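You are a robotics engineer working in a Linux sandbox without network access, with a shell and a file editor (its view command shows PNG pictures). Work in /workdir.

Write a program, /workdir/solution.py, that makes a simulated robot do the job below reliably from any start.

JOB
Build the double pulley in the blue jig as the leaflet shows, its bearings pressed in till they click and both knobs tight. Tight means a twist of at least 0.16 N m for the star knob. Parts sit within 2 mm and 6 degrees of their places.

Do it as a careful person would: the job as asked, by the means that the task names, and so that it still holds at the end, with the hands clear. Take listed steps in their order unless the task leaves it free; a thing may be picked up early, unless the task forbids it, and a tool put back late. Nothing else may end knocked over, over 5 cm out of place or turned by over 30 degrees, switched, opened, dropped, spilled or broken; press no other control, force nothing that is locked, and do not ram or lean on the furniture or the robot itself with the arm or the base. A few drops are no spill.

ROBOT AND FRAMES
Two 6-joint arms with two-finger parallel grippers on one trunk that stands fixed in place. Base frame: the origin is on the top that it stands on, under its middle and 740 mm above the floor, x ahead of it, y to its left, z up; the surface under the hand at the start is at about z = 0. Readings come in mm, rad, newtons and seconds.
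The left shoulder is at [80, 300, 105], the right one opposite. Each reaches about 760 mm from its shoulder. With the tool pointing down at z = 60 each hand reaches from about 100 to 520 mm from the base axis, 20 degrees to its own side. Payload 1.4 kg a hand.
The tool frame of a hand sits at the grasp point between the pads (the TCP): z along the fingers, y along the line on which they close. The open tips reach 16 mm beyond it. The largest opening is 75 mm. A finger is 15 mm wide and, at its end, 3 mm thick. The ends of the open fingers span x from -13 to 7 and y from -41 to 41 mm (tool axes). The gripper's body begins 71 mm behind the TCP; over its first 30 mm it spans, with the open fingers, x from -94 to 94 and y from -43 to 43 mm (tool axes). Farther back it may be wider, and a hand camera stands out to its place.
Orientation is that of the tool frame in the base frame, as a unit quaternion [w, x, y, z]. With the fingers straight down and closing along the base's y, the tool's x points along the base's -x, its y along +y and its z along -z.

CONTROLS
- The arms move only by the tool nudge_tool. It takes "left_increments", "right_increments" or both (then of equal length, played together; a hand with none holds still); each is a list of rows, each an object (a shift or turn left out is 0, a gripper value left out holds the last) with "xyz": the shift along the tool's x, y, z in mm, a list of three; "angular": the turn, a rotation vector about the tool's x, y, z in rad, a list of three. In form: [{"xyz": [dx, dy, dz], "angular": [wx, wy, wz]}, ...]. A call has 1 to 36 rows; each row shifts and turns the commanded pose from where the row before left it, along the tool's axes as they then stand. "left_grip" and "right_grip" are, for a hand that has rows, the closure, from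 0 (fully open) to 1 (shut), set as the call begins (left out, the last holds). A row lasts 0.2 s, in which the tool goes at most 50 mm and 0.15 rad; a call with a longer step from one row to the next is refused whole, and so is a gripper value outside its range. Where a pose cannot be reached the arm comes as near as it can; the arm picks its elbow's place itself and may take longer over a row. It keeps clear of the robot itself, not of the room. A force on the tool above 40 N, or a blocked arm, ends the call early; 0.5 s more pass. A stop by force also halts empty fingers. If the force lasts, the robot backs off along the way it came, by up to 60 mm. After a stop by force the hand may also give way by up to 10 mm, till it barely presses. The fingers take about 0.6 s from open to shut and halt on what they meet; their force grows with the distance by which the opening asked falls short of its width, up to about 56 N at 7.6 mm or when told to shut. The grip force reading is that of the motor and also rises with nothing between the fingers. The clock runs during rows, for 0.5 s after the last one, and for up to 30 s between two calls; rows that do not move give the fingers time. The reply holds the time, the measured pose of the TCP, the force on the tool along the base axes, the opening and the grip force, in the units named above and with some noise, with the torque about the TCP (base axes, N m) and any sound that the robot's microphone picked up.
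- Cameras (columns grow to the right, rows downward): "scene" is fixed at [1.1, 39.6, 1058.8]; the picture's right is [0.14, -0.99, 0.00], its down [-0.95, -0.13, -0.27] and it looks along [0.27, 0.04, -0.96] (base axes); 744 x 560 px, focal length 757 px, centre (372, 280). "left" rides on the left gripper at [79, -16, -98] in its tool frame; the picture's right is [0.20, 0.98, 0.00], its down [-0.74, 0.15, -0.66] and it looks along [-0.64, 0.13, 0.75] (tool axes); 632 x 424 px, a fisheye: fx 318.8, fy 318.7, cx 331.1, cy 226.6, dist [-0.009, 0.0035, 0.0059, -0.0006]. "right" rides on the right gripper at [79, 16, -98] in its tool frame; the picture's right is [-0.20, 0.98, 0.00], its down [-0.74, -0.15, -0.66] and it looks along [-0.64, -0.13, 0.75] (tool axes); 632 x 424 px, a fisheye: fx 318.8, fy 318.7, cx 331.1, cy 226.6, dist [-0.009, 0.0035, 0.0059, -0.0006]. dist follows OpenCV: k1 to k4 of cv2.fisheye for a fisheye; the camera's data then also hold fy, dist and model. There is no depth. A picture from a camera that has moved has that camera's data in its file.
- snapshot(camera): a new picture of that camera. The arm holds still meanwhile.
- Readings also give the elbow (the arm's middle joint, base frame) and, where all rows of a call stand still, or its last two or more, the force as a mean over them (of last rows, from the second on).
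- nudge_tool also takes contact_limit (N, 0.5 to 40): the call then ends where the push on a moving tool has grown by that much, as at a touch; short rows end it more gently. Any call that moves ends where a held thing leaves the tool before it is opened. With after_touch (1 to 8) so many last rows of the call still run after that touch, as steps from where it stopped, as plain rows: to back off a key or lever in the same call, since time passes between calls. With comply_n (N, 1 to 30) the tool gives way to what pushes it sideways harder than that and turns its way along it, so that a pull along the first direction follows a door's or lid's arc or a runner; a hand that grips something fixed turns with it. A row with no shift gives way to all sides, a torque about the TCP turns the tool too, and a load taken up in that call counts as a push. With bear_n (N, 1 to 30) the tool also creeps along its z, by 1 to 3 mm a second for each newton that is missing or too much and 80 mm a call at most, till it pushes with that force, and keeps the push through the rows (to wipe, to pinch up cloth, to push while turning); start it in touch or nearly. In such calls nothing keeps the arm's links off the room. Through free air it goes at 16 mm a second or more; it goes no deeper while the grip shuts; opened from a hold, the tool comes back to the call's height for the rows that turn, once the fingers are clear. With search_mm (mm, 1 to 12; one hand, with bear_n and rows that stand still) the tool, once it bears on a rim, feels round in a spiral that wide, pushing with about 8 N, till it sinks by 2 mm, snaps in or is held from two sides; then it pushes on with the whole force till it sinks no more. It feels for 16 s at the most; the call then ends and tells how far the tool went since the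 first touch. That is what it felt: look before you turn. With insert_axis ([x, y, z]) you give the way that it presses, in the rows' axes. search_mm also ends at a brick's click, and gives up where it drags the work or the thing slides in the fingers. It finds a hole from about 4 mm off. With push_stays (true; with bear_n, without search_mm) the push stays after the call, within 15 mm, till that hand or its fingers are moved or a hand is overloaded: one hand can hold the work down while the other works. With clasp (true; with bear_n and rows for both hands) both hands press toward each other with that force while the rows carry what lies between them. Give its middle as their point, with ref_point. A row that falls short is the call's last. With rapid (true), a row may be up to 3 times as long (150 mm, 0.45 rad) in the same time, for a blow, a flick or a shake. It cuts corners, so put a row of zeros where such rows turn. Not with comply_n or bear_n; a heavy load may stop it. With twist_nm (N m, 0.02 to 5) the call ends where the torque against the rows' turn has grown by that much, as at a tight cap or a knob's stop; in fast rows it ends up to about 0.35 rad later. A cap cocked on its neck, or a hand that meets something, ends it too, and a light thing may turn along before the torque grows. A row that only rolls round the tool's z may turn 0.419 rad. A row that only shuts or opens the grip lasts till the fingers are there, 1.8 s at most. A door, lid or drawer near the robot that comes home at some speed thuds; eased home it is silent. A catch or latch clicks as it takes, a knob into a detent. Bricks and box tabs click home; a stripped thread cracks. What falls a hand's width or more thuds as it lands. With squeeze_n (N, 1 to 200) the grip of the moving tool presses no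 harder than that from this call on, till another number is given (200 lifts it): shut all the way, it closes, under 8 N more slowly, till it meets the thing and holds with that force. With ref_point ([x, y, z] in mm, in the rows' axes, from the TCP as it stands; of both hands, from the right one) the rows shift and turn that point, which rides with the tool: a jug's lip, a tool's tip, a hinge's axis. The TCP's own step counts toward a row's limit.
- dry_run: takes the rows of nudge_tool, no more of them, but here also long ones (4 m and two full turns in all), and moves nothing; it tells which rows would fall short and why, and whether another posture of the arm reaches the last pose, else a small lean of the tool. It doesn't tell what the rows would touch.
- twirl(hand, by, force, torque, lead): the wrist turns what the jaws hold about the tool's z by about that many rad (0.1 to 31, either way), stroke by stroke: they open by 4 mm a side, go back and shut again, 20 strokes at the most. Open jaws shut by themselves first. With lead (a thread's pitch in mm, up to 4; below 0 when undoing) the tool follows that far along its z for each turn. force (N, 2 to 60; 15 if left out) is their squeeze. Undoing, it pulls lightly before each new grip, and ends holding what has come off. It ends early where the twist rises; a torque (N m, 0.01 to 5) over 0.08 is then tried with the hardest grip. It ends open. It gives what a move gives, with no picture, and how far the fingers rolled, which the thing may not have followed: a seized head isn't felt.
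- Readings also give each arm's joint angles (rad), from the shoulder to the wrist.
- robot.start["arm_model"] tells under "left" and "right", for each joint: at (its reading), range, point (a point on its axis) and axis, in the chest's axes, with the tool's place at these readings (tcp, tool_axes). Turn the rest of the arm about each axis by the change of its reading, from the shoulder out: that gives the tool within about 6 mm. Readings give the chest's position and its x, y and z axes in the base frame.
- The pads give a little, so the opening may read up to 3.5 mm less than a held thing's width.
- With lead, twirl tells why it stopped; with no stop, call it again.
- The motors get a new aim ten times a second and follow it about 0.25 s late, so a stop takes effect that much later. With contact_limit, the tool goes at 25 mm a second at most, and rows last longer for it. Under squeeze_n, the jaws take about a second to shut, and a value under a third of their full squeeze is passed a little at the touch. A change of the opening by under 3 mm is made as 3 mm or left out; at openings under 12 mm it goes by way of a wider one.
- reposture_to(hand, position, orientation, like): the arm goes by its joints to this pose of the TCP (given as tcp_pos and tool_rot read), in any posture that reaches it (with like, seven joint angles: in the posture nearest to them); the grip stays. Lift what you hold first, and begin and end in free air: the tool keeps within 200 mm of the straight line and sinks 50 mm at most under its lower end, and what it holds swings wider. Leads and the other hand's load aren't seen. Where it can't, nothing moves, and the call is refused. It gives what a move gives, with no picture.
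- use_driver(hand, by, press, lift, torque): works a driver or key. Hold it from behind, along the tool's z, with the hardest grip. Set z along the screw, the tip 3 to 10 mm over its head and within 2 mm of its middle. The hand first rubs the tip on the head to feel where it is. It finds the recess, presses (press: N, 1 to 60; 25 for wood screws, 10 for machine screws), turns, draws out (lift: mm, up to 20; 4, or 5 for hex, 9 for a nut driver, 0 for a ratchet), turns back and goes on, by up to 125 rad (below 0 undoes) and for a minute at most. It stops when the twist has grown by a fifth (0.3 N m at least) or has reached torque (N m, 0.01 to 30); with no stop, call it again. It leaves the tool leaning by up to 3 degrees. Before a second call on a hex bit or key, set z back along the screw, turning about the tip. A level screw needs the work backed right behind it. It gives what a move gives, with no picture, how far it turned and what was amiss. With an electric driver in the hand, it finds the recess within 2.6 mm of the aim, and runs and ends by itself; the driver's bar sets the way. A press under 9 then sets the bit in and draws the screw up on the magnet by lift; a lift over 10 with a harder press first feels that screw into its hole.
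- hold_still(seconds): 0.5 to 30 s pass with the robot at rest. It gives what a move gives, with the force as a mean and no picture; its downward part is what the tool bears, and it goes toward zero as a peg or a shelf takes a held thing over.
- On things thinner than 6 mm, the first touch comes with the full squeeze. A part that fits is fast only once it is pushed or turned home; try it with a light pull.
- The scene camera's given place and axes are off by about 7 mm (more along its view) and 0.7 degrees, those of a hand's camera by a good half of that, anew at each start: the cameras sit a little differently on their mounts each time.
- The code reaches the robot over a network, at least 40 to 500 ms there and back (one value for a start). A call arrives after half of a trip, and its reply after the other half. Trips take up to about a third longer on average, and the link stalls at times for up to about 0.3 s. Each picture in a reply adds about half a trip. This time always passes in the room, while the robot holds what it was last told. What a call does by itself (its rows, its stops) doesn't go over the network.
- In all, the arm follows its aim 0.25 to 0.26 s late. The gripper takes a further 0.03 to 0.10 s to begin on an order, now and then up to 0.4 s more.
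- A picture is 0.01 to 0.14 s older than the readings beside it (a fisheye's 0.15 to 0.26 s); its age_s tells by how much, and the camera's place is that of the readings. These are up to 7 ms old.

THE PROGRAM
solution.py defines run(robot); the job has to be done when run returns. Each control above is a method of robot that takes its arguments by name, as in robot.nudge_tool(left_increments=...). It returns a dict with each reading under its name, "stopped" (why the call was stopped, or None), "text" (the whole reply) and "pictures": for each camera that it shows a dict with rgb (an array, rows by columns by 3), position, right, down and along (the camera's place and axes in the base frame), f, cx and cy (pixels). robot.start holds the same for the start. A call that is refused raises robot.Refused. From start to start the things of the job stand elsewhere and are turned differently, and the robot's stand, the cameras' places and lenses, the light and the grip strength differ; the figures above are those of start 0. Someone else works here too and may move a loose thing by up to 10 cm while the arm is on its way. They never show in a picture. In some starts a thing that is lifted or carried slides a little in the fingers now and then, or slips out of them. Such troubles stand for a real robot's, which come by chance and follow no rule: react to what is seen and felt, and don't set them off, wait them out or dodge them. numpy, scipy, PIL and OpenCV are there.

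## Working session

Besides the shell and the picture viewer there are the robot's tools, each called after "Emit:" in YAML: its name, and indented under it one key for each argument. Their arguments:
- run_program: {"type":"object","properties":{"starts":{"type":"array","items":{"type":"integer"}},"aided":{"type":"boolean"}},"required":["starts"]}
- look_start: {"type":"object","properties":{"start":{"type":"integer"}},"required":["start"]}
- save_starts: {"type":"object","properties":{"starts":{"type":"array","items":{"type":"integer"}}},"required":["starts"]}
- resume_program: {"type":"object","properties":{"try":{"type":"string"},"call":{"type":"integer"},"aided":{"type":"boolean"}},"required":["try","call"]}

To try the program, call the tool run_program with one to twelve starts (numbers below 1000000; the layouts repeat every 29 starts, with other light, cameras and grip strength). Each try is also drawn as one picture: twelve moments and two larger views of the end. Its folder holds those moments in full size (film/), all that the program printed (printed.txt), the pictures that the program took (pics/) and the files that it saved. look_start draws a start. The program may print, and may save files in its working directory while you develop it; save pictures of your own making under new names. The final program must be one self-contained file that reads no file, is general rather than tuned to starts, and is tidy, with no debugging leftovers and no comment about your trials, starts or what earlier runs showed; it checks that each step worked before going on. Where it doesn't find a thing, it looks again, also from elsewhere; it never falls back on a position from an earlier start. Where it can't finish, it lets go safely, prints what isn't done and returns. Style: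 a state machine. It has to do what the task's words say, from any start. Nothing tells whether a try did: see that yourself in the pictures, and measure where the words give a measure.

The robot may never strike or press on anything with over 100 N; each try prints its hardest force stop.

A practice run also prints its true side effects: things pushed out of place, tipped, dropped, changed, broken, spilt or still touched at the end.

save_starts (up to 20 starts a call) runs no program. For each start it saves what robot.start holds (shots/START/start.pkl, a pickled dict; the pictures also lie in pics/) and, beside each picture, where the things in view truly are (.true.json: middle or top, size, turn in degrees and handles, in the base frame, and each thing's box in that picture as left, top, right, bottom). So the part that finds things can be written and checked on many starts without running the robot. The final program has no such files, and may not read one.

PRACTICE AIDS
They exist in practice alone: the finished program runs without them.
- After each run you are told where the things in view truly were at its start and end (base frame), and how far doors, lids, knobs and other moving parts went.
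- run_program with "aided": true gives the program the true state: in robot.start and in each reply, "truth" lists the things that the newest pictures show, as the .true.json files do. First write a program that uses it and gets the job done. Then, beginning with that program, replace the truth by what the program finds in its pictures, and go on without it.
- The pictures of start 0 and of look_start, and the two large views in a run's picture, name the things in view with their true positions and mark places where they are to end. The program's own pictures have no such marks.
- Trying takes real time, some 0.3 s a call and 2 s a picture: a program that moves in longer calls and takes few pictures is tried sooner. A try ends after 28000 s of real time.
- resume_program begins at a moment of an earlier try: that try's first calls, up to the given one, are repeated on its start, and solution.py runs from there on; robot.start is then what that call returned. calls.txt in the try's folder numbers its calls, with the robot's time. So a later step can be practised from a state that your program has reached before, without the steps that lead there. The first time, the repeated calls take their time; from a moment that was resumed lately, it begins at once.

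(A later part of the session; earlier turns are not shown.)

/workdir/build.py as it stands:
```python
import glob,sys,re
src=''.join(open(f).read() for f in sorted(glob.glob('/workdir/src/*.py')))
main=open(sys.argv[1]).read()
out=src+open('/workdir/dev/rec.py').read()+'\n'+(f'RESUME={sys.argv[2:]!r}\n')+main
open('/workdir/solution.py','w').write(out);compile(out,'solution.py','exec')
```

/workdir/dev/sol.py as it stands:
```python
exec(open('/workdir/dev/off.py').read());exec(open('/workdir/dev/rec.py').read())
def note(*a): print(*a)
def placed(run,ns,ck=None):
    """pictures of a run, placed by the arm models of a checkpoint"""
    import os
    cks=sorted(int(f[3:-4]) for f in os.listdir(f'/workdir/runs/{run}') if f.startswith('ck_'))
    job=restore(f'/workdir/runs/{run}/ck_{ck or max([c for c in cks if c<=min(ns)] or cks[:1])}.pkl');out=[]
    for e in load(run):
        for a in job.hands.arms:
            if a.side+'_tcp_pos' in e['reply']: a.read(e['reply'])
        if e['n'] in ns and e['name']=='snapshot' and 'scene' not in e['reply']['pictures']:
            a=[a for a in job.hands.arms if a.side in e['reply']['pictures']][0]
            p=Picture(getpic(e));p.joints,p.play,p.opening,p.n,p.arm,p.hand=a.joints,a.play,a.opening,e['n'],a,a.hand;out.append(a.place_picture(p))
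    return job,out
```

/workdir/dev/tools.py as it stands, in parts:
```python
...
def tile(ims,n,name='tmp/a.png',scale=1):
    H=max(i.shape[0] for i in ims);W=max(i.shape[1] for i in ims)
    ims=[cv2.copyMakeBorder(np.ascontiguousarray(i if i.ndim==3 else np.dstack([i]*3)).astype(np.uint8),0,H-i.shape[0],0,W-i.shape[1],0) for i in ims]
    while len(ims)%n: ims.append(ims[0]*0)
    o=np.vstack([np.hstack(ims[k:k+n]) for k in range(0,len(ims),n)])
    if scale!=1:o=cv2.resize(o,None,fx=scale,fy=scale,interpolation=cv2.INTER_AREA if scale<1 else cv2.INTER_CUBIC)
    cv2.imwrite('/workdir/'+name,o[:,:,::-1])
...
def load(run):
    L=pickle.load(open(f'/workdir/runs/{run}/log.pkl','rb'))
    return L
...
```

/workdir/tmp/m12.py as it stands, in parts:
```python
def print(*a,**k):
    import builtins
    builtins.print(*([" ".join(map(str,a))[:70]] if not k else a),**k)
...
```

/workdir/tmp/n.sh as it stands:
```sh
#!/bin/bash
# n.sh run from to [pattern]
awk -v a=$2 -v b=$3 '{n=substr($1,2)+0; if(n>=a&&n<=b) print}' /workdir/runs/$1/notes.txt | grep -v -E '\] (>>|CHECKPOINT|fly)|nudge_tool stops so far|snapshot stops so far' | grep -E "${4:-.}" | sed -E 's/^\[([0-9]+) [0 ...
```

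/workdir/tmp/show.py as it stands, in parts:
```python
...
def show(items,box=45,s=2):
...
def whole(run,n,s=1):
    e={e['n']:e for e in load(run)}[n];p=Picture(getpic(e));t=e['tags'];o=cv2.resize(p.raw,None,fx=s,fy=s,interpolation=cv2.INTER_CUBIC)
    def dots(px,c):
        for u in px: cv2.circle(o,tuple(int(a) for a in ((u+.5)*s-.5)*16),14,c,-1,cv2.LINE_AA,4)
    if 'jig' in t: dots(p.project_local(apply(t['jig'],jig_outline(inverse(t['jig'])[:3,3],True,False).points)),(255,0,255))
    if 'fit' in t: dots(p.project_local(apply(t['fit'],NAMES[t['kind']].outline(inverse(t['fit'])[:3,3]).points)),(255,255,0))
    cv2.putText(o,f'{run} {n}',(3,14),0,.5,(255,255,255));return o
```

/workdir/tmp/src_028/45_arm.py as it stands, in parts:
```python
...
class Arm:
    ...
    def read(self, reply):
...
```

Emit:
run_program:
  starts: [175,177,178,180,181,182,183,184]
  aided: true

```text
start 175: the program ran to its end; ended at 2 s after 1 calls; force stops 0; side effects: none; picture: runs/032_start175/film.png
truly, at the start (base frame, mm): side plate middle [306.0, 296.0, 18.0], turned -68.0 degrees; side plate middle [390.0, 330.0, 18.0], turned -68.0 degrees; axle bolt middle [379.0, -38.0, 26.0], turned 61.0 degrees; flanged bush middle [196.0, 208.0, 5.0], turned -122.0 degrees; pulley wheel middle [205.0, -325.0, 8.0], turned 41.0 degrees; spacer middle [482.0, -235.0, 4.0], turned 130.0 degrees; washer middle [253.0, -235.0, 17.0], turned -93.0 degrees; axle bolt middle [260.0, 6.0, 26.0], turned -178.0 degrees; flanged bush middle [464.0, 48.0, 5.0], turned -72.0 degrees; pulley wheel middle [382.0, -296.0, 8.0], turned -71.0 degrees; spacer middle [74.0, -61.0, 4.0], turned 41.0 degrees; washer middle [305.0, -238.0, 17.0], turned -93.0 degrees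; ball bearing middle [306.0, -148.0, 5.0], turned -16.0 degrees; star knob middle [433.0, -76.0, 11.0], turned -73.0 degrees; ball bearing middle [293.0, 160.0, 5.0], turned -111.0 degrees; star knob middle [194.0, -19.0, 11.0], turned -80.0 degrees
truly, at the end (base frame, mm): side plate middle [306.0, 296.0, 18.0], turned -68.0 degrees; side plate middle [390.0, 330.0, 18.0], turned -68.0 degrees; axle bolt middle [379.0, -38.0, 26.0], turned 61.0 degrees; flanged bush middle [196.0, 208.0, 5.0], turned -122.0 degrees; pulley wheel middle [205.0, -325.0, 8.0], turned 41.0 degrees; spacer middle [482.0, -235.0, 4.0], turned 130.0 degrees; washer middle [253.0, -235.0, 17.0], turned -93.0 degrees; axle bolt middle [260.0, 6.0, 26.0], turned -178.0 degrees; flanged bush middle [464.0, 48.0, 5.0], turned -72.0 degrees; pulley wheel middle [382.0, -296.0, 8.0], turned -71.0 degrees; spacer middle [74.0, -61.0, 4.0], turned 41.0 degrees; washer middle [305.0, -238.0, 17.0], turned -93.0 degrees; ball bearing middle [306.0, -148.0, 5.0], turned -16.0 degrees; star knob middle [433.0, -76.0, 11.0], turned -73.0 degrees; ball bearing middle [293.0, 160.0, 5.0], turned -111.0 degrees; star knob middle [194.0, -19.0, 11.0], turned -80.0 degrees
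park
    self.fly(arm, hands[costs.argmin()])
    ~~~~~~~~^^^^^^^^^^^^^^^^^^^^^^^^^^^^
  File "solution.py", line 2634, in fly
    n=len(self.room.built);seed=int(abs(self.room.jig[0,3])*10)
                                        ~~~~~~~~~~~~~^^^^^
TypeError: 'NoneType' object is not subscriptable

start 177: the program ran to its end; ended at 2 s after 1 calls; force stops 0; side effects: none; picture: runs/032_start177/film.png
truly, at the start (base frame, mm): side plate middle [240.0, 281.0, 18.0], turned -78.0 degrees; side plate middle [328.0, 299.0, 18.0], turned -78.0 degrees; axle bolt middle [436.0, 256.0, 26.0], turned 149.0 degrees; flanged bush middle [281.0, 62.0, 5.0], turned -56.0 degrees; pulley wheel middle [232.0, -375.0, 8.0], turned 103.0 degrees; spacer middle [222.0, -26.0, 4.0], turned 94.0 degrees; washer middle [419.0, -466.0, 17.0], turned -72.0 degrees; axle bolt middle [464.0, -136.0, 26.0], turned 115.0 degrees; flanged bush middle [450.0, 189.0, 5.0], turned -170.0 degrees; pulley wheel middle [438.0, 65.0, 8.0], turned 175.0 degrees; spacer middle [123.0, -203.0, 4.0], turned 45.0 degrees; washer middle [469.0, -450.0, 17.0], turned -72.0 degrees; ball bearing middle [219.0, 32.0, 5.0], turned -65.0 degrees; star knob middle [104.0, 71.0, 11.0], turned 24.0 degrees; ball bearing middle [300.0, -374.0, 5.0], turned 4.0 degrees; star knob middle [274.0, -258.0, 11.0], turned 92.0 degrees
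truly, at the end (base frame, mm): side plate middle [240.0, 281.0, 18.0], turned -78.0 degrees; side plate middle [328.0, 299.0, 18.0], turned -78.0 degrees; axle bolt middle [436.0, 256.0, 26.0], turned 149.0 degrees; flanged bush middle [281.0, 62.0, 5.0], turned -56.0 degrees; pulley wheel middle [232.0, -375.0, 8.0], turned 103.0 degrees; spacer middle [222.0, -26.0, 4.0], turned 94.0 degrees; washer middle [419.0, -466.0, 17.0], turned -72.0 degrees; axle bolt middle [464.0, -136.0, 26.0], turned 115.0 degrees; flanged bush middle [450.0, 189.0, 5.0], turned -170.0 degrees; pulley wheel middle [438.0, 65.0, 8.0], turned 175.0 degrees; spacer middle [123.0, -203.0, 4.0], turned 45.0 degrees; washer middle [469.0, -450.0, 17.0], turned -72.0 degrees; ball bearing middle [219.0, 32.0, 5.0], turned -65.0 degrees; star knob middle [104.0, 71.0, 11.0], turned 24.0 degrees; ball bearing middle [300.0, -374.0, 5.0], turned 4.0 degrees; star knob middle [274.0, -258.0, 11.0], turned 92.0 degrees
park
    self.fly(arm, hands[costs.argmin()])
    ~~~~~~~~^^^^^^^^^^^^^^^^^^^^^^^^^^^^
  File "solution.py", line 2634, in fly
    n=len(self.room.built);seed=int(abs(self.room.jig[0,3])*10)
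                                        ~~~~~~~~~~~~~^^^^^
TypeError: 'NoneType' object is not subscriptable

start 178: the program ran to its end; ended at 2 s after 1 calls; force stops 0; side effects: none; picture: runs/032_start178/film.png
truly, at the start (base frame, mm): side plate middle [317.0, 315.0, 18.0], turned -94.0 degrees; side plate middle [407.0, 309.0, 18.0], turned -94.0 degrees; axle bolt middle [221.0, 312.0, 26.0], turned 4.0 degrees; flanged bush middle [208.0, 367.0, 5.0], turned -142.0 degrees; pulley wheel middle [241.0, -207.0, 8.0], turned -112.0 degrees; spacer middle [316.0, -192.0, 4.0], turned -79.0 degrees; washer middle [351.0, -307.0, 17.0], turned -109.0 degrees; axle bolt middle [260.0, -91.0, 26.0], turned -37.0 degrees; flanged bush middle [270.0, -25.0, 5.0], turned -167.0 degrees; pulley wheel middle [385.0, -196.0, 8.0], turned 169.0 degrees; spacer middle [445.0, -73.0, 4.0], turned -11.0 degrees; washer middle [400.0, -324.0, 17.0], turned -109.0 degrees; ball bearing middle [182.0, -48.0, 5.0], turned 21.0 degrees; star knob middle [411.0, 145.0, 11.0], turned 0.0 degrees; ball bearing middle [421.0, -453.0, 5.0], turned 89.0 degrees; star knob middle [406.0, 57.0, 11.0], turned 163.0 degrees
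truly, at the end (base frame, mm): side plate middle [317.0, 315.0, 18.0], turned -94.0 degrees; side plate middle [407.0, 309.0, 18.0], turned -94.0 degrees; axle bolt middle [221.0, 312.0, 26.0], turned 4.0 degrees; flanged bush middle [208.0, 367.0, 5.0], turned -142.0 degrees; pulley wheel middle [241.0, -207.0, 8.0], turned -112.0 degrees; spacer middle [316.0, -192.0, 4.0], turned -79.0 degrees; washer middle [351.0, -307.0, 17.0], turned -109.0 degrees; axle bolt middle [260.0, -91.0, 26.0], turned -37.0 degrees; flanged bush middle [270.0, -25.0, 5.0], turned -167.0 degrees; pulley wheel middle [385.0, -196.0, 8.0], turned 169.0 degrees; spacer middle [445.0, -73.0, 4.0], turned -11.0 degrees; washer middle [400.0, -324.0, 17.0], turned -109.0 degrees; ball bearing middle [182.0, -48.0, 5.0], turned 21.0 degrees; star knob middle [411.0, 145.0, 11.0], turned 0.0 degrees; ball bearing middle [421.0, -453.0, 5.0], turned 89.0 degrees; star knob middle [406.0, 57.0, 11.0], turned 163.0 degrees
park
    self.fly(arm, hands[costs.argmin()])
    ~~~~~~~~^^^^^^^^^^^^^^^^^^^^^^^^^^^^
  File "solution.py", line 2634, in fly
    n=len(self.room.built);seed=int(abs(self.room.jig[0,3])*10)
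                                        ~~~~~~~~~~~~~^^^^^
TypeError: 'NoneType' object is not subscriptable

start 180: the program ran to its end; ended at 2 s after 1 calls; force stops 0; side effects: none; picture: runs/032_start180/film.png
truly, at the start (base frame, mm): side plate middle [347.0, 312.0, 18.0], turned -88.0 degrees; side plate middle [437.0, 315.0, 18.0], turned -88.0 degrees; axle bolt middle [432.0, -40.0, 26.0], turned 48.0 degrees; flanged bush middle [413.0, 166.0, 5.0], turned -156.0 degrees; pulley wheel middle [421.0, 30.0, 8.0], turned 61.0 degrees; spacer middle [518.0, -253.0, 4.0], turned -165.0 degrees; washer middle [322.0, -274.0, 17.0], turned -83.0 degrees; axle bolt middle [233.0, 55.0, 26.0], turned -48.0 degrees; flanged bush middle [202.0, 169.0, 5.0], turned -55.0 degrees; pulley wheel middle [218.0, -380.0, 8.0], turned 14.0 degrees; spacer middle [294.0, -165.0, 4.0], turned -18.0 degrees; washer middle [373.0, -267.0, 17.0], turned -83.0 degrees; ball bearing middle [397.0, -412.0, 5.0], turned 62.0 degrees; star knob middle [85.0, 102.0, 11.0], turned 144.0 degrees; ball bearing middle [310.0, -392.0, 5.0], turned 49.0 degrees; star knob middle [325.0, 174.0, 11.0], turned -154.0 degrees
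truly, at the end (base frame, mm): side plate middle [347.0, 312.0, 18.0], turned -88.0 degrees; side plate middle [437.0, 315.0, 18.0], turned -88.0 degrees; axle bolt middle [432.0, -40.0, 26.0], turned 48.0 degrees; flanged bush middle [413.0, 166.0, 5.0], turned -156.0 degrees; pulley wheel middle [421.0, 30.0, 8.0], turned 61.0 degrees; spacer middle [518.0, -253.0, 4.0], turned -165.0 degrees; washer middle [322.0, -274.0, 17.0], turned -83.0 degrees; axle bolt middle [233.0, 55.0, 26.0], turned -48.0 degrees; flanged bush middle [202.0, 169.0, 5.0], turned -55.0 degrees; pulley wheel middle [218.0, -380.0, 8.0], turned 14.0 degrees; spacer middle [294.0, -165.0, 4.0], turned -18.0 degrees; washer middle [373.0, -267.0, 17.0], turned -83.0 degrees; ball bearing middle [397.0, -412.0, 5.0], turned 62.0 degrees; star knob middle [85.0, 102.0, 11.0], turned 144.0 degrees; ball bearing middle [310.0, -392.0, 5.0], turned 49.0 degrees; star knob middle [325.0, 174.0, 11.0], turned -154.0 degrees
park
    self.fly(arm, hands[costs.argmin()])
    ~~~~~~~~^^^^^^^^^^^^^^^^^^^^^^^^^^^^
  File "solution.py", line 2634, in fly
    n=len(self.room.built);seed=int(abs(self.room.jig[0,3])*10)
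                                        ~~~~~~~~~~~~~^^^^^
TypeError: 'NoneType' object is not subscriptable

start 181: the program ran to its end; ended at 2 s after 1 calls; force stops 0; side effects: none; picture: runs/032_start181/film.png
truly, at the start (base frame, mm): side plate middle [221.0, 386.0, 18.0], turned -72.0 degrees; side plate middle [306.0, 414.0, 18.0], turned -72.0 degrees; axle bolt middle [372.0, -89.0, 26.0], turned 115.0 degrees; flanged bush middle [443.0, 134.0, 5.0], turned 16.0 degrees; pulley wheel middle [411.0, -166.0, 8.0], turned -83.0 degrees; spacer middle [320.0, -96.0, 4.0], turned 98.0 degrees; washer middle [297.0, -283.0, 17.0], turned -70.0 degrees; axle bolt middle [443.0, 355.0, 26.0], turned 105.0 degrees; flanged bush middle [192.0, 35.0, 5.0], turned 49.0 degrees; pulley wheel middle [204.0, 214.0, 8.0], turned -153.0 degrees; spacer middle [119.0, 26.0, 4.0], turned -2.0 degrees; washer middle [346.0, -265.0, 17.0], turned -70.0 degrees; ball bearing middle [213.0, -176.0, 5.0], turned -11.0 degrees; star knob middle [152.0, 116.0, 11.0], turned -7.0 degrees; ball bearing middle [571.0, -105.0, 5.0], turned -59.0 degrees; star knob middle [336.0, -29.0, 11.0], turned -115.0 degrees
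truly, at the end (base frame, mm): side plate middle [221.0, 386.0, 18.0], turned -72.0 degrees; side plate middle [306.0, 414.0, 18.0], turned -72.0 degrees; axle bolt middle [372.0, -89.0, 26.0], turned 115.0 degrees; flanged bush middle [443.0, 134.0, 5.0], turned 16.0 degrees; pulley wheel middle [411.0, -166.0, 8.0], turned -83.0 degrees; spacer middle [320.0, -96.0, 4.0], turned 98.0 degrees; washer middle [297.0, -283.0, 17.0], turned -70.0 degrees; axle bolt middle [443.0, 355.0, 26.0], turned 105.0 degrees; flanged bush middle [192.0, 35.0, 5.0], turned 49.0 degrees; pulley wheel middle [204.0, 214.0, 8.0], turned -153.0 degrees; spacer middle [119.0, 26.0, 4.0], turned -2.0 degrees; washer middle [346.0, -265.0, 17.0], turned -70.0 degrees; ball bearing middle [213.0, -176.0, 5.0], turned -11.0 degrees; star knob middle [152.0, 116.0, 11.0], turned -7.0 degrees; ball bearing middle [571.0, -105.0, 5.0], turned -59.0 degrees; star knob middle [336.0, -29.0, 11.0], turned -115.0 degrees
park
    self.fly(arm, hands[costs.argmin()])
    ~~~~~~~~^^^^^^^^^^^^^^^^^^^^^^^^^^^^
  File "solution.py", line 2634, in fly
    n=len(self.room.built);seed=int(abs(self.room.jig[0,3])*10)
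                                        ~~~~~~~~~~~~~^^^^^
TypeError: 'NoneType' object is not subscriptable

start 182: the program ran to its end; ended at 2 s after 1 calls; force stops 0; side effects: none; picture: runs/032_start182/film.png
truly, at the start (base frame, mm): side plate middle [236.0, 299.0, 18.0], turned -88.0 degrees; side plate middle [326.0, 302.0, 18.0], turned -88.0 degrees; axle bolt middle [189.0, 198.0, 26.0], turned 76.0 degrees; flanged bush middle [173.0, -38.0, 5.0], turned -79.0 degrees; pulley wheel middle [40.0, -106.0, 8.0], turned 94.0 degrees; spacer middle [254.0, -382.0, 4.0], turned -14.0 degrees; washer middle [247.0, -320.0, 17.0], turned -89.0 degrees; axle bolt middle [323.0, 137.0, 26.0], turned -42.0 degrees; flanged bush middle [381.0, 400.0, 5.0], turned -7.0 degrees; pulley wheel middle [190.0, -115.0, 8.0], turned -58.0 degrees; spacer middle [439.0, 44.0, 4.0], turned -16.0 degrees; washer middle [299.0, -320.0, 17.0], turned -89.0 degrees; ball bearing middle [387.0, -215.0, 5.0], turned -76.0 degrees; star knob middle [370.0, 66.0, 11.0], turned -82.0 degrees; ball bearing middle [168.0, -293.0, 5.0], turned -28.0 degrees; star knob middle [375.0, -334.0, 11.0], turned 47.0 degrees
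truly, at the end (base frame, mm): side plate middle [236.0, 299.0, 18.0], turned -88.0 degrees; side plate middle [326.0, 302.0, 18.0], turned -88.0 degrees; axle bolt middle [189.0, 198.0, 26.0], turned 76.0 degrees; flanged bush middle [173.0, -38.0, 5.0], turned -79.0 degrees; pulley wheel middle [40.0, -106.0, 8.0], turned 94.0 degrees; spacer middle [254.0, -382.0, 4.0], turned -14.0 degrees; washer middle [247.0, -320.0, 17.0], turned -89.0 degrees; axle bolt middle [323.0, 137.0, 26.0], turned -42.0 degrees; flanged bush middle [381.0, 400.0, 5.0], turned -7.0 degrees; pulley wheel middle [190.0, -115.0, 8.0], turned -58.0 degrees; spacer middle [439.0, 44.0, 4.0], turned -16.0 degrees; washer middle [299.0, -320.0, 17.0], turned -89.0 degrees; ball bearing middle [387.0, -215.0, 5.0], turned -76.0 degrees; star knob middle [370.0, 66.0, 11.0], turned -82.0 degrees; ball bearing middle [168.0, -293.0, 5.0], turned -28.0 degrees; star knob middle [375.0, -334.0, 11.0], turned 47.0 degrees
park
    self.fly(arm, hands[costs.argmin()])
    ~~~~~~~~^^^^^^^^^^^^^^^^^^^^^^^^^^^^
  File "solution.py", line 2634, in fly
    n=len(self.room.built);seed=int(abs(self.room.jig[0,3])*10)
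                                        ~~~~~~~~~~~~~^^^^^
TypeError: 'NoneType' object is not subscriptable

start 183: the program ran to its end; ended at 2 s after 1 calls; force stops 0; side effects: none; picture: runs/032_start183/film.png
truly, at the start (base frame, mm): side plate middle [177.0, 199.0, 18.0], turned -68.0 degrees; side plate middle [260.0, 234.0, 18.0], turned -68.0 degrees; axle bolt middle [229.0, -165.0, 26.0], turned 117.0 degrees; flanged bush middle [374.0, 192.0, 5.0], turned -18.0 degrees; pulley wheel middle [233.0, -270.0, 8.0], turned -177.0 degrees; spacer middle [421.0, -138.0, 4.0], turned 118.0 degrees; washer middle [204.0, -470.0, 17.0], turned -67.0 degrees; axle bolt middle [416.0, 101.0, 26.0], turned 80.0 degrees; flanged bush middle [435.0, -83.0, 5.0], turned -141.0 degrees; pulley wheel middle [209.0, 19.0, 8.0], turned 171.0 degrees; spacer middle [297.0, -296.0, 4.0], turned -84.0 degrees; washer middle [252.0, -450.0, 17.0], turned -67.0 degrees; ball bearing middle [360.0, -227.0, 5.0], turned -52.0 degrees; star knob middle [405.0, 30.0, 11.0], turned -176.0 degrees; ball bearing middle [414.0, -329.0, 5.0], turned -168.0 degrees; star knob middle [431.0, -264.0, 11.0], turned -75.0 degrees
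truly, at the end (base frame, mm): side plate middle [177.0, 199.0, 18.0], turned -68.0 degrees; side plate middle [260.0, 234.0, 18.0], turned -68.0 degrees; axle bolt middle [229.0, -165.0, 26.0], turned 117.0 degrees; flanged bush middle [374.0, 192.0, 5.0], turned -18.0 degrees; pulley wheel middle [233.0, -270.0, 8.0], turned -177.0 degrees; spacer middle [421.0, -138.0, 4.0], turned 118.0 degrees; washer middle [204.0, -470.0, 17.0], turned -67.0 degrees; axle bolt middle [416.0, 101.0, 26.0], turned 80.0 degrees; flanged bush middle [435.0, -83.0, 5.0], turned -141.0 degrees; pulley wheel middle [209.0, 19.0, 8.0], turned 171.0 degrees; spacer middle [297.0, -296.0, 4.0], turned -84.0 degrees; washer middle [252.0, -450.0, 17.0], turned -67.0 degrees; ball bearing middle [360.0, -227.0, 5.0], turned -52.0 degrees; star knob middle [405.0, 30.0, 11.0], turned -176.0 degrees; ball bearing middle [414.0, -329.0, 5.0], turned -168.0 degrees; star knob middle [431.0, -264.0, 11.0], turned -75.0 degrees
park
    self.fly(arm, hands[costs.argmin()])
    ~~~~~~~~^^^^^^^^^^^^^^^^^^^^^^^^^^^^
  File "solution.py", line 2634, in fly
    n=len(self.room.built);seed=int(abs(self.room.jig[0,3])*10)
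                                        ~~~~~~~~~~~~~^^^^^
TypeError: 'NoneType' object is not subscriptable

start 184: the program ran to its end; ended at 3 s after 1 calls; force stops 0; side effects: none; picture: runs/032_start184/film.png
truly, at the start (base frame, mm): side plate middle [294.0, 376.0, 18.0], turned -60.0 degrees; side plate middle [372.0, 421.0, 18.0], turned -60.0 degrees; axle bolt middle [461.0, 416.0, 26.0], turned -145.0 degrees; flanged bush middle [427.0, 108.0, 5.0], turned 161.0 degrees; pulley wheel middle [141.0, -179.0, 8.0], turned 4.0 degrees; spacer middle [464.0, -203.0, 4.0], turned -41.0 degrees; washer middle [194.0, -345.0, 17.0], turned -62.0 degrees; axle bolt middle [205.0, 81.0, 26.0], turned 100.0 degrees; flanged bush middle [251.0, 199.0, 5.0], turned -38.0 degrees; pulley wheel middle [374.0, 186.0, 8.0], turned -72.0 degrees; spacer middle [170.0, -42.0, 4.0], turned 163.0 degrees; washer middle [240.0, -321.0, 17.0], turned -62.0 degrees; ball bearing middle [367.0, -286.0, 5.0], turned 139.0 degrees; star knob middle [422.0, 11.0, 11.0], turned -55.0 degrees; ball bearing middle [161.0, -97.0, 5.0], turned -149.0 degrees; star knob middle [445.0, -87.0, 11.0], turned -160.0 degrees
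truly, at the end (base frame, mm): side plate middle [294.0, 376.0, 18.0], turned -60.0 degrees; side plate middle [372.0, 421.0, 18.0], turned -60.0 degrees; axle bolt middle [461.0, 416.0, 26.0], turned -145.0 degrees; flanged bush middle [427.0, 108.0, 5.0], turned 161.0 degrees; pulley wheel middle [141.0, -179.0, 8.0], turned 4.0 degrees; spacer middle [464.0, -203.0, 4.0], turned -41.0 degrees; washer middle [194.0, -345.0, 17.0], turned -62.0 degrees; axle bolt middle [205.0, 81.0, 26.0], turned 100.0 degrees; flanged bush middle [251.0, 199.0, 5.0], turned -38.0 degrees; pulley wheel middle [374.0, 186.0, 8.0], turned -72.0 degrees; spacer middle [170.0, -42.0, 4.0], turned 163.0 degrees; washer middle [240.0, -321.0, 17.0], turned -62.0 degrees; ball bearing middle [367.0, -286.0, 5.0], turned 139.0 degrees; star knob middle [422.0, 11.0, 11.0], turned -55.0 degrees; ball bearing middle [161.0, -97.0, 5.0], turned -149.0 degrees; star knob middle [445.0, -87.0, 11.0], turned -160.0 degrees
park
    self.fly(arm, hands[costs.argmin()])
    ~~~~~~~~^^^^^^^^^^^^^^^^^^^^^^^^^^^^
  File "solution.py", line 2634, in fly
    n=len(self.room.built);seed=int(abs(self.room.jig[0,3])*10)
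                                        ~~~~~~~~~~~~~^^^^^
TypeError: 'NoneType' object is not subscriptable
```

```bash
cd /workdir && sed -i 's/^    n=len(self.room.built);seed/    if arm.load is None: return\n    n=len(self.room.built);seed/' tmp/m12.py && python3 build.py tmp/m12.py; sed -n 6,12p tmp/m12.py | cut -c1-100
```

```text
def fly(self,arm,target,opening=None):
    _fly(self,arm,target,opening)
    if arm.load is None: return
    n=len(self.room.built);seed=int(abs(self.room.jig[0,3])*10)
    if arm.load is not None and arm.load.kind in KINDS and n not in COUNT and self.room.in_jig(targe
        kind=arm.load.kind;COUNT.append(n)
        rng=np.random.default_rng(seed+n)
```

Emit:
run_program:
  starts: [175,177,178,181,183,184]
  aided: true

```text
start 175: the program ran to its end; ended at 549 s after 418 calls; force stops 0; side effects: none; picture: runs/033_start175/film.png
truly, at the start (base frame, mm): side plate middle [306.0, 296.0, 18.0], turned -68.0 degrees; side plate middle [390.0, 330.0, 18.0], turned -68.0 degrees; axle bolt middle [379.0, -38.0, 26.0], turned 61.0 degrees; flanged bush middle [196.0, 208.0, 5.0], turned -122.0 degrees; pulley wheel middle [205.0, -325.0, 8.0], turned 41.0 degrees; spacer middle [482.0, -235.0, 4.0], turned 130.0 degrees; washer middle [253.0, -235.0, 17.0], turned -93.0 degrees; axle bolt middle [260.0, 6.0, 26.0], turned -178.0 degrees; flanged bush middle [464.0, 48.0, 5.0], turned -72.0 degrees; pulley wheel middle [382.0, -296.0, 8.0], turned -71.0 degrees; spacer middle [74.0, -61.0, 4.0], turned 41.0 degrees; washer middle [305.0, -238.0, 17.0], turned -93.0 degrees; ball bearing middle [306.0, -148.0, 5.0], turned -16.0 degrees; star knob middle [433.0, -76.0, 11.0], turned -73.0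 degrees; ball bearing middle [293.0, 160.0, 5.0], turned -111.0 degrees; star knob middle [194.0, -19.0, 11.0], turned -80.0 degrees
truly, at the end (base frame, mm): side plate middle [390.0, 22.0, 8.0], turned -98.0 degrees; side plate middle [329.0, 24.0, 28.0], turned -90.0 degrees; axle bolt middle [311.0, -29.0, 22.0], turned 119.0 degrees; flanged bush middle [196.0, 208.0, 5.0], turned -122.0 degrees; pulley wheel middle [205.0, -325.0, 8.0], turned 41.0 degrees; spacer middle [482.0, -235.0, 4.0], turned 130.0 degrees; washer middle [253.0, -235.0, 17.0], turned -93.0 degrees; axle bolt middle [307.0, 59.0, 22.0], turned 107.0 degrees; flanged bush middle [464.0, 48.0, 5.0], turned -72.0 degrees; pulley wheel middle [382.0, -296.0, 8.0], turned -71.0 degrees; spacer middle [74.0, -61.0, 4.0], turned 41.0 degrees; washer middle [305.0, -238.0, 17.0], turned -93.0 degrees; ball bearing middle [306.0, -148.0, 5.0], turned -16.0 degrees; star knob middle [433.0, -76.0, 11.0], turned -73.0 degrees; ball bearing middle [293.0, 160.0, 5.0], turned -111.0 degrees; star knob middle [194.0, -19.0, 11.0], turned -80.0 degrees
Setback: the side plate slipped out of the left hand
Setback: the side plate slipped out of the right hand
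Setback: the grip on the side plate is 0 mm wide
Not done: side plate, flanged bush on the left, flanged bush on the ri

start 177: the program ran to its end; ended at 917 s after 521 calls; force stops 0; side effects: none; picture: runs/033_start177/film.png
truly, at the start (base frame, mm): side plate middle [240.0, 281.0, 18.0], turned -78.0 degrees; side plate middle [328.0, 299.0, 18.0], turned -78.0 degrees; axle bolt middle [436.0, 256.0, 26.0], turned 149.0 degrees; flanged bush middle [281.0, 62.0, 5.0], turned -56.0 degrees; pulley wheel middle [232.0, -375.0, 8.0], turned 103.0 degrees; spacer middle [222.0, -26.0, 4.0], turned 94.0 degrees; washer middle [419.0, -466.0, 17.0], turned -72.0 degrees; axle bolt middle [464.0, -136.0, 26.0], turned 115.0 degrees; flanged bush middle [450.0, 189.0, 5.0], turned -170.0 degrees; pulley wheel middle [438.0, 65.0, 8.0], turned 175.0 degrees; spacer middle [123.0, -203.0, 4.0], turned 45.0 degrees; washer middle [469.0, -450.0, 17.0], turned -72.0 degrees; ball bearing middle [219.0, 32.0, 5.0], turned -65.0 degrees; star knob middle [104.0, 71.0, 11.0], turned 24.0 degrees; ball bearing middle [300.0, -374.0, 5.0], turned 4.0 degrees; star knob middle [274.0, -258.0, 11.0], turned 92.0 degrees
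truly, at the end (base frame, mm): side plate middle [328.0, -75.0, 18.0], turned -90.0 degrees; side plate middle [328.0, 299.0, 18.0], turned -78.0 degrees; axle bolt middle [328.0, -35.0, 36.0], turned -30.0 degrees; flanged bush middle [327.0, -115.0, 24.0], turned -57.0 degrees; pulley wheel middle [327.0, -115.0, 30.0], turned 47.0 degrees; spacer middle [222.0, -26.0, 4.0], turned 94.0 degrees; washer middle [419.0, -466.0, 17.0], turned -72.0 degrees; axle bolt middle [327.0, -115.0, 36.0], turned 90.0 degrees; pulley wheel middle [328.0, -35.0, 30.0], turned 174.0 degrees; spacer middle [123.0, -203.0, 4.0], turned 45.0 degrees; washer middle [469.0, -450.0, 17.0], turned -72.0 degrees; star knob middle [104.0, 71.0, 11.0], turned 24.0 degrees; ball bearing middle [328.0, -35.0, 34.0], turned 2.0 degrees; star knob middle [274.0, -258.0, 11.0], turned 92.0 degrees; plate rest middle [284.0, 290.0, 8.0], turned -78.0 degrees; washer pegs middle [444.0, -458.0, 10.0], turned -72.0 degrees
Setback: the axle bolt slipped out of the left hand
Setback: the ball bearing slipped out of the left hand
Setback: the robot's own body is in the right arm's way
Setback: the robot's own body is in the right arm's way
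Setback: the robot's own body is in the right arm's way
Not done: ball bearing on the right, spacer on the left, spacer on the

start 178: the program ran to its end; ended at 956 s after 627 calls; force stops 0; side effects: none; picture: runs/033_start178/film.png
truly, at the start (base frame, mm): side plate middle [317.0, 315.0, 18.0], turned -94.0 degrees; side plate middle [407.0, 309.0, 18.0], turned -94.0 degrees; axle bolt middle [221.0, 312.0, 26.0], turned 4.0 degrees; flanged bush middle [208.0, 367.0, 5.0], turned -142.0 degrees; pulley wheel middle [241.0, -207.0, 8.0], turned -112.0 degrees; spacer middle [316.0, -192.0, 4.0], turned -79.0 degrees; washer middle [351.0, -307.0, 17.0], turned -109.0 degrees; axle bolt middle [260.0, -91.0, 26.0], turned -37.0 degrees; flanged bush middle [270.0, -25.0, 5.0], turned -167.0 degrees; pulley wheel middle [385.0, -196.0, 8.0], turned 169.0 degrees; spacer middle [445.0, -73.0, 4.0], turned -11.0 degrees; washer middle [400.0, -324.0, 17.0], turned -109.0 degrees; ball bearing middle [182.0, -48.0, 5.0], turned 21.0 degrees; star knob middle [411.0, 145.0, 11.0], turned 0.0 degrees; ball bearing middle [421.0, -453.0, 5.0], turned 89.0 degrees; star knob middle [406.0, 57.0, 11.0], turned 163.0 degrees
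truly, at the end (base frame, mm): side plate middle [328.0, 24.0, 18.0], turned -90.0 degrees; side plate middle [407.0, 309.0, 18.0], turned -94.0 degrees; axle bolt middle [328.0, -15.0, 36.0], turned -30.0 degrees; pulley wheel middle [328.0, 65.0, 30.0], turned -106.0 degrees; spacer middle [313.0, 20.0, 30.0], turned -10.0 degrees; washer middle [351.0, -307.0, 17.0], turned -109.0 degrees; axle bolt middle [328.0, 65.0, 36.0], turned -30.0 degrees; pulley wheel middle [328.0, -15.0, 30.0], turned 149.0 degrees; spacer middle [328.0, 64.0, 43.0], turned 79.0 degrees; washer middle [400.0, -324.0, 17.0], turned -109.0 degrees; ball bearing middle [328.0, 65.0, 34.0], turned 28.0 degrees; star knob middle [415.0, 151.0, 11.0], turned 18.0 degrees; ball bearing middle [328.0, -15.0, 34.0], turned 88.0 degrees; star knob middle [408.0, 54.0, 11.0], turned 157.0 degrees; plate rest middle [362.0, 312.0, 8.0], turned -94.0 degrees; washer pegs middle [375.0, -316.0, 10.0], turned -109.0 degrees
Setback: the pulley wheel slipped out of the right hand
Setback: the pulley wheel does not show under the hand
Setback: the pulley wheel slipped out of the right hand
Setback: the spacer slipped out of the right hand
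Not done: spacer on the right, side plate, washer on the left, washer

start 181: the program ran to its end; ended at 802 s after 476 calls; force stops 0; side effects: none; picture: runs/033_start181/film.png
truly, at the start (base frame, mm): side plate middle [221.0, 386.0, 18.0], turned -72.0 degrees; side plate middle [306.0, 414.0, 18.0], turned -72.0 degrees; axle bolt middle [372.0, -89.0, 26.0], turned 115.0 degrees; flanged bush middle [443.0, 134.0, 5.0], turned 16.0 degrees; pulley wheel middle [411.0, -166.0, 8.0], turned -83.0 degrees; spacer middle [320.0, -96.0, 4.0], turned 98.0 degrees; washer middle [297.0, -283.0, 17.0], turned -70.0 degrees; axle bolt middle [443.0, 355.0, 26.0], turned 105.0 degrees; flanged bush middle [192.0, 35.0, 5.0], turned 49.0 degrees; pulley wheel middle [204.0, 214.0, 8.0], turned -153.0 degrees; spacer middle [119.0, 26.0, 4.0], turned -2.0 degrees; washer middle [346.0, -265.0, 17.0], turned -70.0 degrees; ball bearing middle [213.0, -176.0, 5.0], turned -11.0 degrees; star knob middle [152.0, 116.0, 11.0], turned -7.0 degrees; ball bearing middle [571.0, -105.0, 5.0], turned -59.0 degrees; star knob middle [336.0, -29.0, 11.0], turned -115.0 degrees
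truly, at the end (base frame, mm): side plate middle [221.0, 386.0, 18.0], turned -72.0 degrees; side plate middle [328.0, 124.0, 18.0], turned -90.0 degrees; axle bolt middle [328.0, 85.0, 36.0], turned 151.0 degrees; flanged bush middle [328.0, 84.0, 24.0], turned 15.0 degrees; pulley wheel middle [328.0, 84.0, 30.0], turned -29.0 degrees; spacer middle [320.0, -96.0, 4.0], turned 98.0 degrees; washer middle [297.0, -283.0, 17.0], turned -70.0 degrees; axle bolt middle [328.0, 165.0, 36.0], turned 90.0 degrees; pulley wheel middle [328.0, 165.0, 30.0], turned -165.0 degrees; spacer middle [119.0, 26.0, 4.0], turned -2.0 degrees; washer middle [346.0, -265.0, 17.0], turned -70.0 degrees; ball bearing middle [328.0, 165.0, 34.0], turned 61.0 degrees; star knob middle [152.0, 116.0, 11.0], turned -7.0 degrees; ball bearing middle [347.0, 124.0, 24.0], turned -95.0 degrees; star knob middle [336.0, -29.0, 11.0], turned -115.0 degrees; plate rest middle [263.0, 400.0, 8.0], turned -72.0 degrees
Setback: the pulley wheel slipped out of the left hand
Setback: the ball bearing slipped out of the right hand
Setback: the ball bearing slipped out of the right hand
Not done: ball bearing on the right, spacer on the left, spacer on the

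start 183: the program ran to its end; ended at 2124 s after 1169 calls; force stops 0; side effects: none; picture: runs/033_start183/film.png
truly, at the start (base frame, mm): side plate middle [177.0, 199.0, 18.0], turned -68.0 degrees; side plate middle [260.0, 234.0, 18.0], turned -68.0 degrees; axle bolt middle [229.0, -165.0, 26.0], turned 117.0 degrees; flanged bush middle [374.0, 192.0, 5.0], turned -18.0 degrees; pulley wheel middle [233.0, -270.0, 8.0], turned -177.0 degrees; spacer middle [421.0, -138.0, 4.0], turned 118.0 degrees; washer middle [204.0, -470.0, 17.0], turned -67.0 degrees; axle bolt middle [416.0, 101.0, 26.0], turned 80.0 degrees; flanged bush middle [435.0, -83.0, 5.0], turned -141.0 degrees; pulley wheel middle [209.0, 19.0, 8.0], turned 171.0 degrees; spacer middle [297.0, -296.0, 4.0], turned -84.0 degrees; washer middle [252.0, -450.0, 17.0], turned -67.0 degrees; ball bearing middle [360.0, -227.0, 5.0], turned -52.0 degrees; star knob middle [405.0, 30.0, 11.0], turned -176.0 degrees; ball bearing middle [414.0, -329.0, 5.0], turned -168.0 degrees; star knob middle [431.0, -264.0, 11.0], turned -75.0 degrees
truly, at the end (base frame, mm): side plate middle [318.0, -76.0, 48.0], turned -77.0 degrees; side plate middle [328.0, -75.0, 18.0], turned -90.0 degrees; pulley wheel middle [328.0, -115.0, 30.0], turned 178.0 degrees; washer middle [328.0, -115.0, 51.0], turned -109.0 degrees; axle bolt middle [383.0, -46.0, 12.0], turned 82.0 degrees; pulley wheel middle [329.0, -34.0, 30.0], turned -152.0 degrees; washer middle [317.0, -77.0, 50.0], turned -66.0 degrees; star knob middle [328.0, -114.0, 63.0], turned 98.0 degrees; star knob middle [324.0, -32.0, 60.0], turned -13.0 degrees; washer pegs middle [228.0, -460.0, 10.0], turned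 -67.0 degrees; plate rest middle [216.0, 219.0, 8.0], turned -67.0 degrees; hex key middle [548.0, -435.0, 3.0], turned -115.0 degrees; pencil middle [538.0, 445.0, 4.0], turned -75.0 degrees; notebook middle [608.0, 275.0, 7.0], turned -84.0 degrees; tape measure middle [638.0, -405.0, 33.0], turned -70.0 degrees; enamel mug middle [568.0, -605.0, 40.0], turned 50.0 degrees
Setback: the side plate slipped out of the left hand
Setback: the ball bearing slipped out of the right hand
Setback: the spacer slipped out of the right hand
Setback: the washer slipped out of the right hand
Setback: the washer slipped out of the right hand
Setback: the star knob on the left is not between the fingers
Setback: the star knob on the left is not between the fingers
Setback: the star knob on the left does not get tight
Setback: the star knob on the left does not get tight
Setback: the star knob on the left does not get tight
Setback: the star knob on the left does not get tight
Setback: the star knob on the left does not get tight
Setback: the star knob on the left does not get tight
Not done: star knob on the left

start 184: the program ran to its end; ended at 511 s after 337 calls; force stops 0; side effects: none; picture: runs/033_start184/film.png
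truly, at the start (base frame, mm): side plate middle [294.0, 376.0, 18.0], turned -60.0 degrees; side plate middle [372.0, 421.0, 18.0], turned -60.0 degrees; axle bolt middle [461.0, 416.0, 26.0], turned -145.0 degrees; flanged bush middle [427.0, 108.0, 5.0], turned 161.0 degrees; pulley wheel middle [141.0, -179.0, 8.0], turned 4.0 degrees; spacer middle [464.0, -203.0, 4.0], turned -41.0 degrees; washer middle [194.0, -345.0, 17.0], turned -62.0 degrees; axle bolt middle [205.0, 81.0, 26.0], turned 100.0 degrees; flanged bush middle [251.0, 199.0, 5.0], turned -38.0 degrees; pulley wheel middle [374.0, 186.0, 8.0], turned -72.0 degrees; spacer middle [170.0, -42.0, 4.0], turned 163.0 degrees; washer middle [240.0, -321.0, 17.0], turned -62.0 degrees; ball bearing middle [367.0, -286.0, 5.0], turned 139.0 degrees; star knob middle [422.0, 11.0, 11.0], turned -55.0 degrees; ball bearing middle [161.0, -97.0, 5.0], turned -149.0 degrees; star knob middle [445.0, -87.0, 11.0], turned -160.0 degrees
truly, at the end (base frame, mm): side plate middle [330.0, 26.0, 28.0], turned -90.0 degrees; side plate middle [398.0, 23.0, 7.0], turned -85.0 degrees; axle bolt middle [308.0, -14.0, 22.0], turned 95.0 degrees; flanged bush middle [427.0, 108.0, 5.0], turned 161.0 degrees; pulley wheel middle [141.0, -179.0, 8.0], turned 4.0 degrees; spacer middle [464.0, -203.0, 4.0], turned -41.0 degrees; washer middle [194.0, -345.0, 17.0], turned -62.0 degrees; axle bolt middle [341.0, 84.0, 22.0], turned 146.0 degrees; flanged bush middle [251.0, 199.0, 5.0], turned -38.0 degrees; pulley wheel middle [374.0, 186.0, 8.0], turned -72.0 degrees; spacer middle [170.0, -42.0, 4.0], turned 163.0 degrees; washer middle [240.0, -321.0, 17.0], turned -62.0 degrees; ball bearing middle [367.0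, -286.0, 5.0], turned 139.0 degrees; star knob middle [453.0, 9.0, 11.0], turned -74.0 degrees; ball bearing middle [161.0, -97.0, 5.0], turned -149.0 degrees; star knob middle [445.0, -87.0, 11.0], turned -160.0 degrees
Setback: the side plate slipped out of the left hand
Setback: the side plate slipped out of the right hand
Not done: side plate, flanged bush on the left, flanged bush on the ri
```

```bash
cd /workdir && W=170 tmp/n.sh 033_start175 90 330 'DO|SETB|DROP|INJ|way|felt|SEATED|down' | head -50; python3 - <<'E'
exec(open('/workdir/dev/sol.py').read())
for r in ('175','184','183'):
    L=load('033_start'+r);last=None
    for e in L:
        tr=e['reply'].get('truth')
        if tr and 90<e['n']<200:
            w=sorted([(np.round(np.array(t.get('centre'))/4).astype(int)*4).tolist()+[round(t['tilt']/10)*10] for t in tr if t['name']=='axle bolt'])
            if w!=last and len(w)==2: print(r,e['n'],w); last=w
E
```

```text
93 down -1.0 -0.0 [-0.8 -0.8 -1.4]
97 SEATED? axle bolt on the right 0.8 [0.0 -0.0 -1.7 ] <328,-15 z10-61 y89 t0>
97 DO side plate left 0.2 False [307.6 292.7 ] 0.0 pitch 0.0
111 INJECT side plate [334.1 25.5 86.9]
114 SETBACK the side plate slipped out of the left hand 
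114 DROP side plate [334.6 25.9 87.9] <387,-16 z0-16 y-91 t12> <390,330 z16-19 y-68 t0>
117 SEATED? side plate 0.0 [0. 0. -0.] <387,-16 z0-16 y-91 t12>
119 SEATED? side plate 0.0 [0. -0. -0.] <387,-16 z0-16 y-91 t12>
121 SEATED? side plate 0.0 [0. 0. -0.] <387,-16 z0-16 y-91 t12>
124 DO side plate right 2.3 False [383.7 -21.7 ] 0.0 pitch 0.3
139 SETBACK the side plate slipped out of the right hand 
139 DROP side plate [383.3 -20.2 43.8] <378,-16 z0-19 y-92 t16> <390,330 z16-19 y-68 t0>
145 DO side plate right 2.4 False [372.9 -20.7] 0.0 pitch 0.3
147 DO side plate right 8.4 False [373.7 -21.3] 0.0 pitch 0.3
161 SETBACK the grip on the side plate is 0 mm wide 
164 DO side plate left 8.5 False [374.1 -21.3] 0.0 pitch 0.3
167 way out [30.5 45.7 0. ] 37.1 0.4 0.0
188 DO side plate left 2.3 False [403.2 17.3] 0.0 pitch 0.4
190 DO side plate left 7.5 False [403.1 4.7] 0.0 pitch 0.1
192 way out [10.7 53.9 0. ] 5.0 0.1 0.0
213 DO side plate left 12.3 False [415.7 46.5] 0.0 pitch 0.4
215 way out [5.8 29.4 0. ] 3.5 0.0 0.0
232 DO side plate left 1.5 False [421.9 69.7] 0.0 pitch 0.1
262 down 10.6 6.6 [1.6 -2. 13.6]
266 SEATED? side plate 0.0 [0.1 -0.4 10.8] <345,23 z10-36 y-89 t24>
282 felt 10.5
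283 SEATED? side plate 0.0 [0. 0. -0.] <390,22 z-1-16 y-98 t11>
303 felt -10.0
309 DO side plate left 0.1 False [390.6 324.2] 0.0 pitch 0.0
175 91 [[328, -16, 40, 0], [328, 64, 36, 0]]
175 92 [[328, -16, 36, 0], [328, 64, 36, 0]]
175 112 [[300, 56, 16, 100], [312, -28, 24, 80]]
175 113 [[300, 56, 16, 100], [308, -28, 20, 100]]
184 91 [[328, 64, 36, 0], [460, 416, 24, 0]]
184 98 [[328, 64, 36, 0], [460, 416, 108, 0]]
184 99 [[328, -16, 116, 0], [328, 64, 36, 0]]
184 100 [[328, -12, 52, 0], [328, 64, 36, 0]]
184 102 [[328, -16, 48, 0], [328, 64, 36, 0]]
184 104 [[328, -16, 44, 0], [328, 64, 36, 0]]
184 105 [[328, -16, 40, 0], [328, 64, 36, 0]]
184 107 [[328, -16, 36, 0], [328, 64, 36, 0]]
184 126 [[312, -8, 32, 50], [336, 88, 20, 100]]
184 127 [[304, -4, 20, 90], [336, 88, 20, 100]]
184 153 [[300, -24, 16, 100], [336, 88, 20, 100]]
184 184 [[300, -24, 20, 100], [336, 88, 20, 100]]
184 185 [[304, -24, 20, 90], [336, 88, 20, 90]]
184 187 [[304, -24, 20, 90], [336, 88, 24, 90]]
184 188 [[304, -12, 20, 100], [344, 84, 20, 100]]
183 91 [[328, -116, 36, 0], [328, -36, 36, 0]]
183 110 [[328, -116, 36, 0], [384, -48, 12, 110]]
```

```bash
cd /workdir && for r in 177 178 181 183 184; do W=150 tmp/n.sh 033_start$r 0 1200 'DROP' | sed "s/^/$r /"; done; python3 - <<'E'
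exec(open('/workdir/tmp/show.py').read())
def after(r,n,k=1): return [e['n'] for e in load(r) if e['n']>n and e['name']=='snapshot'][:k]
import re
def drops(r): return [int(l[1:].split()[0]) for l in open(f'runs/{r}/notes.txt') if 'DROP' in l]
ims=[]
for r,i,k in (('175',0,1),('184',0,1),('183',0,1),('178',-1,1),('181',-1,1),('183',-1,1)):
    r='033_start'+r;ims+=[whole(r,n)[:330,60:560] for n in after(r,drops(r)[i],k)]
tile(ims,3)
E
```

```text
177 104 DROP axle bolt [317.1 -52.4 105.1] <407,-18 z-4-17 y88 t95> <328,-115 z10-61 y89 t0>
177 355 DROP ball bearing [306.5 -47.8 95.6] <-975,-122 z-741--709 y161 t90>
178 205 DROP pulley wheel [341.0 -61.5 90.8] <241,-207 z0-16 y-112 t0> <348,-113 z0-16 y148 t0>
178 291 DROP pulley wheel [340.4 64.2 91.0] <405,105 z0-16 y-50 t180> <328,-15 z22-38 y149 t0>
178 484 DROP spacer [321.9 29.7 91.2] <314,20 z19-39 y0 t90> <445,-73 z0-8 y-11 t0>
181 220 DROP pulley wheel [349.4 201.0 89.2 ] <411,-166 z0-16 y-83 t0> <383,207 z-1-31 y-170 t14>
181 315 DROP ball bearing [336.8 50.2 95. ] <450,27 z0-10 y43 t0> <571,-105 z0-10 y-59 t0>
181 388 DROP ball bearing [323.9 100.6 91.3] <328,165 z28-39 y61 t0> <347,124 z19-29 y-95 t0>
183 112 DROP side plate [302.0 -72.3 88.7] <177,199 z16-19 y-68 t0> <277,-53 z-2-23 y-115 t12>
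183 365 DROP ball bearing [288.6 -32.5 92.1] <259,-10 z0-10 y171 t180> <414,-329 z0-10 y-168 t0>
183 485 DROP spacer [290.6 -23.5 90.9] <421,-138 z0-8 y118 t0> <257,3 z0-8 y120 t180>
183 612 DROP washer [334.0 -13.0 90.4] <204,-470 z16-19 y-67 t0> <341,42 z0-3 y17 t180>
183 668 DROP washer [314.7 -124.3 88.8 ] <307,-122 z49-52 y-83 t0>
184 128 DROP side plate [333.3 12.0 91.3] <294,376 z16-19 y-60 t0> <270,54 z0-16 y-91 t13>
184 153 DROP side plate [279.0 41.1 83.1] <294,376 z16-19 y-60 t0> <272,54 z0-16 y-90 t14>
```

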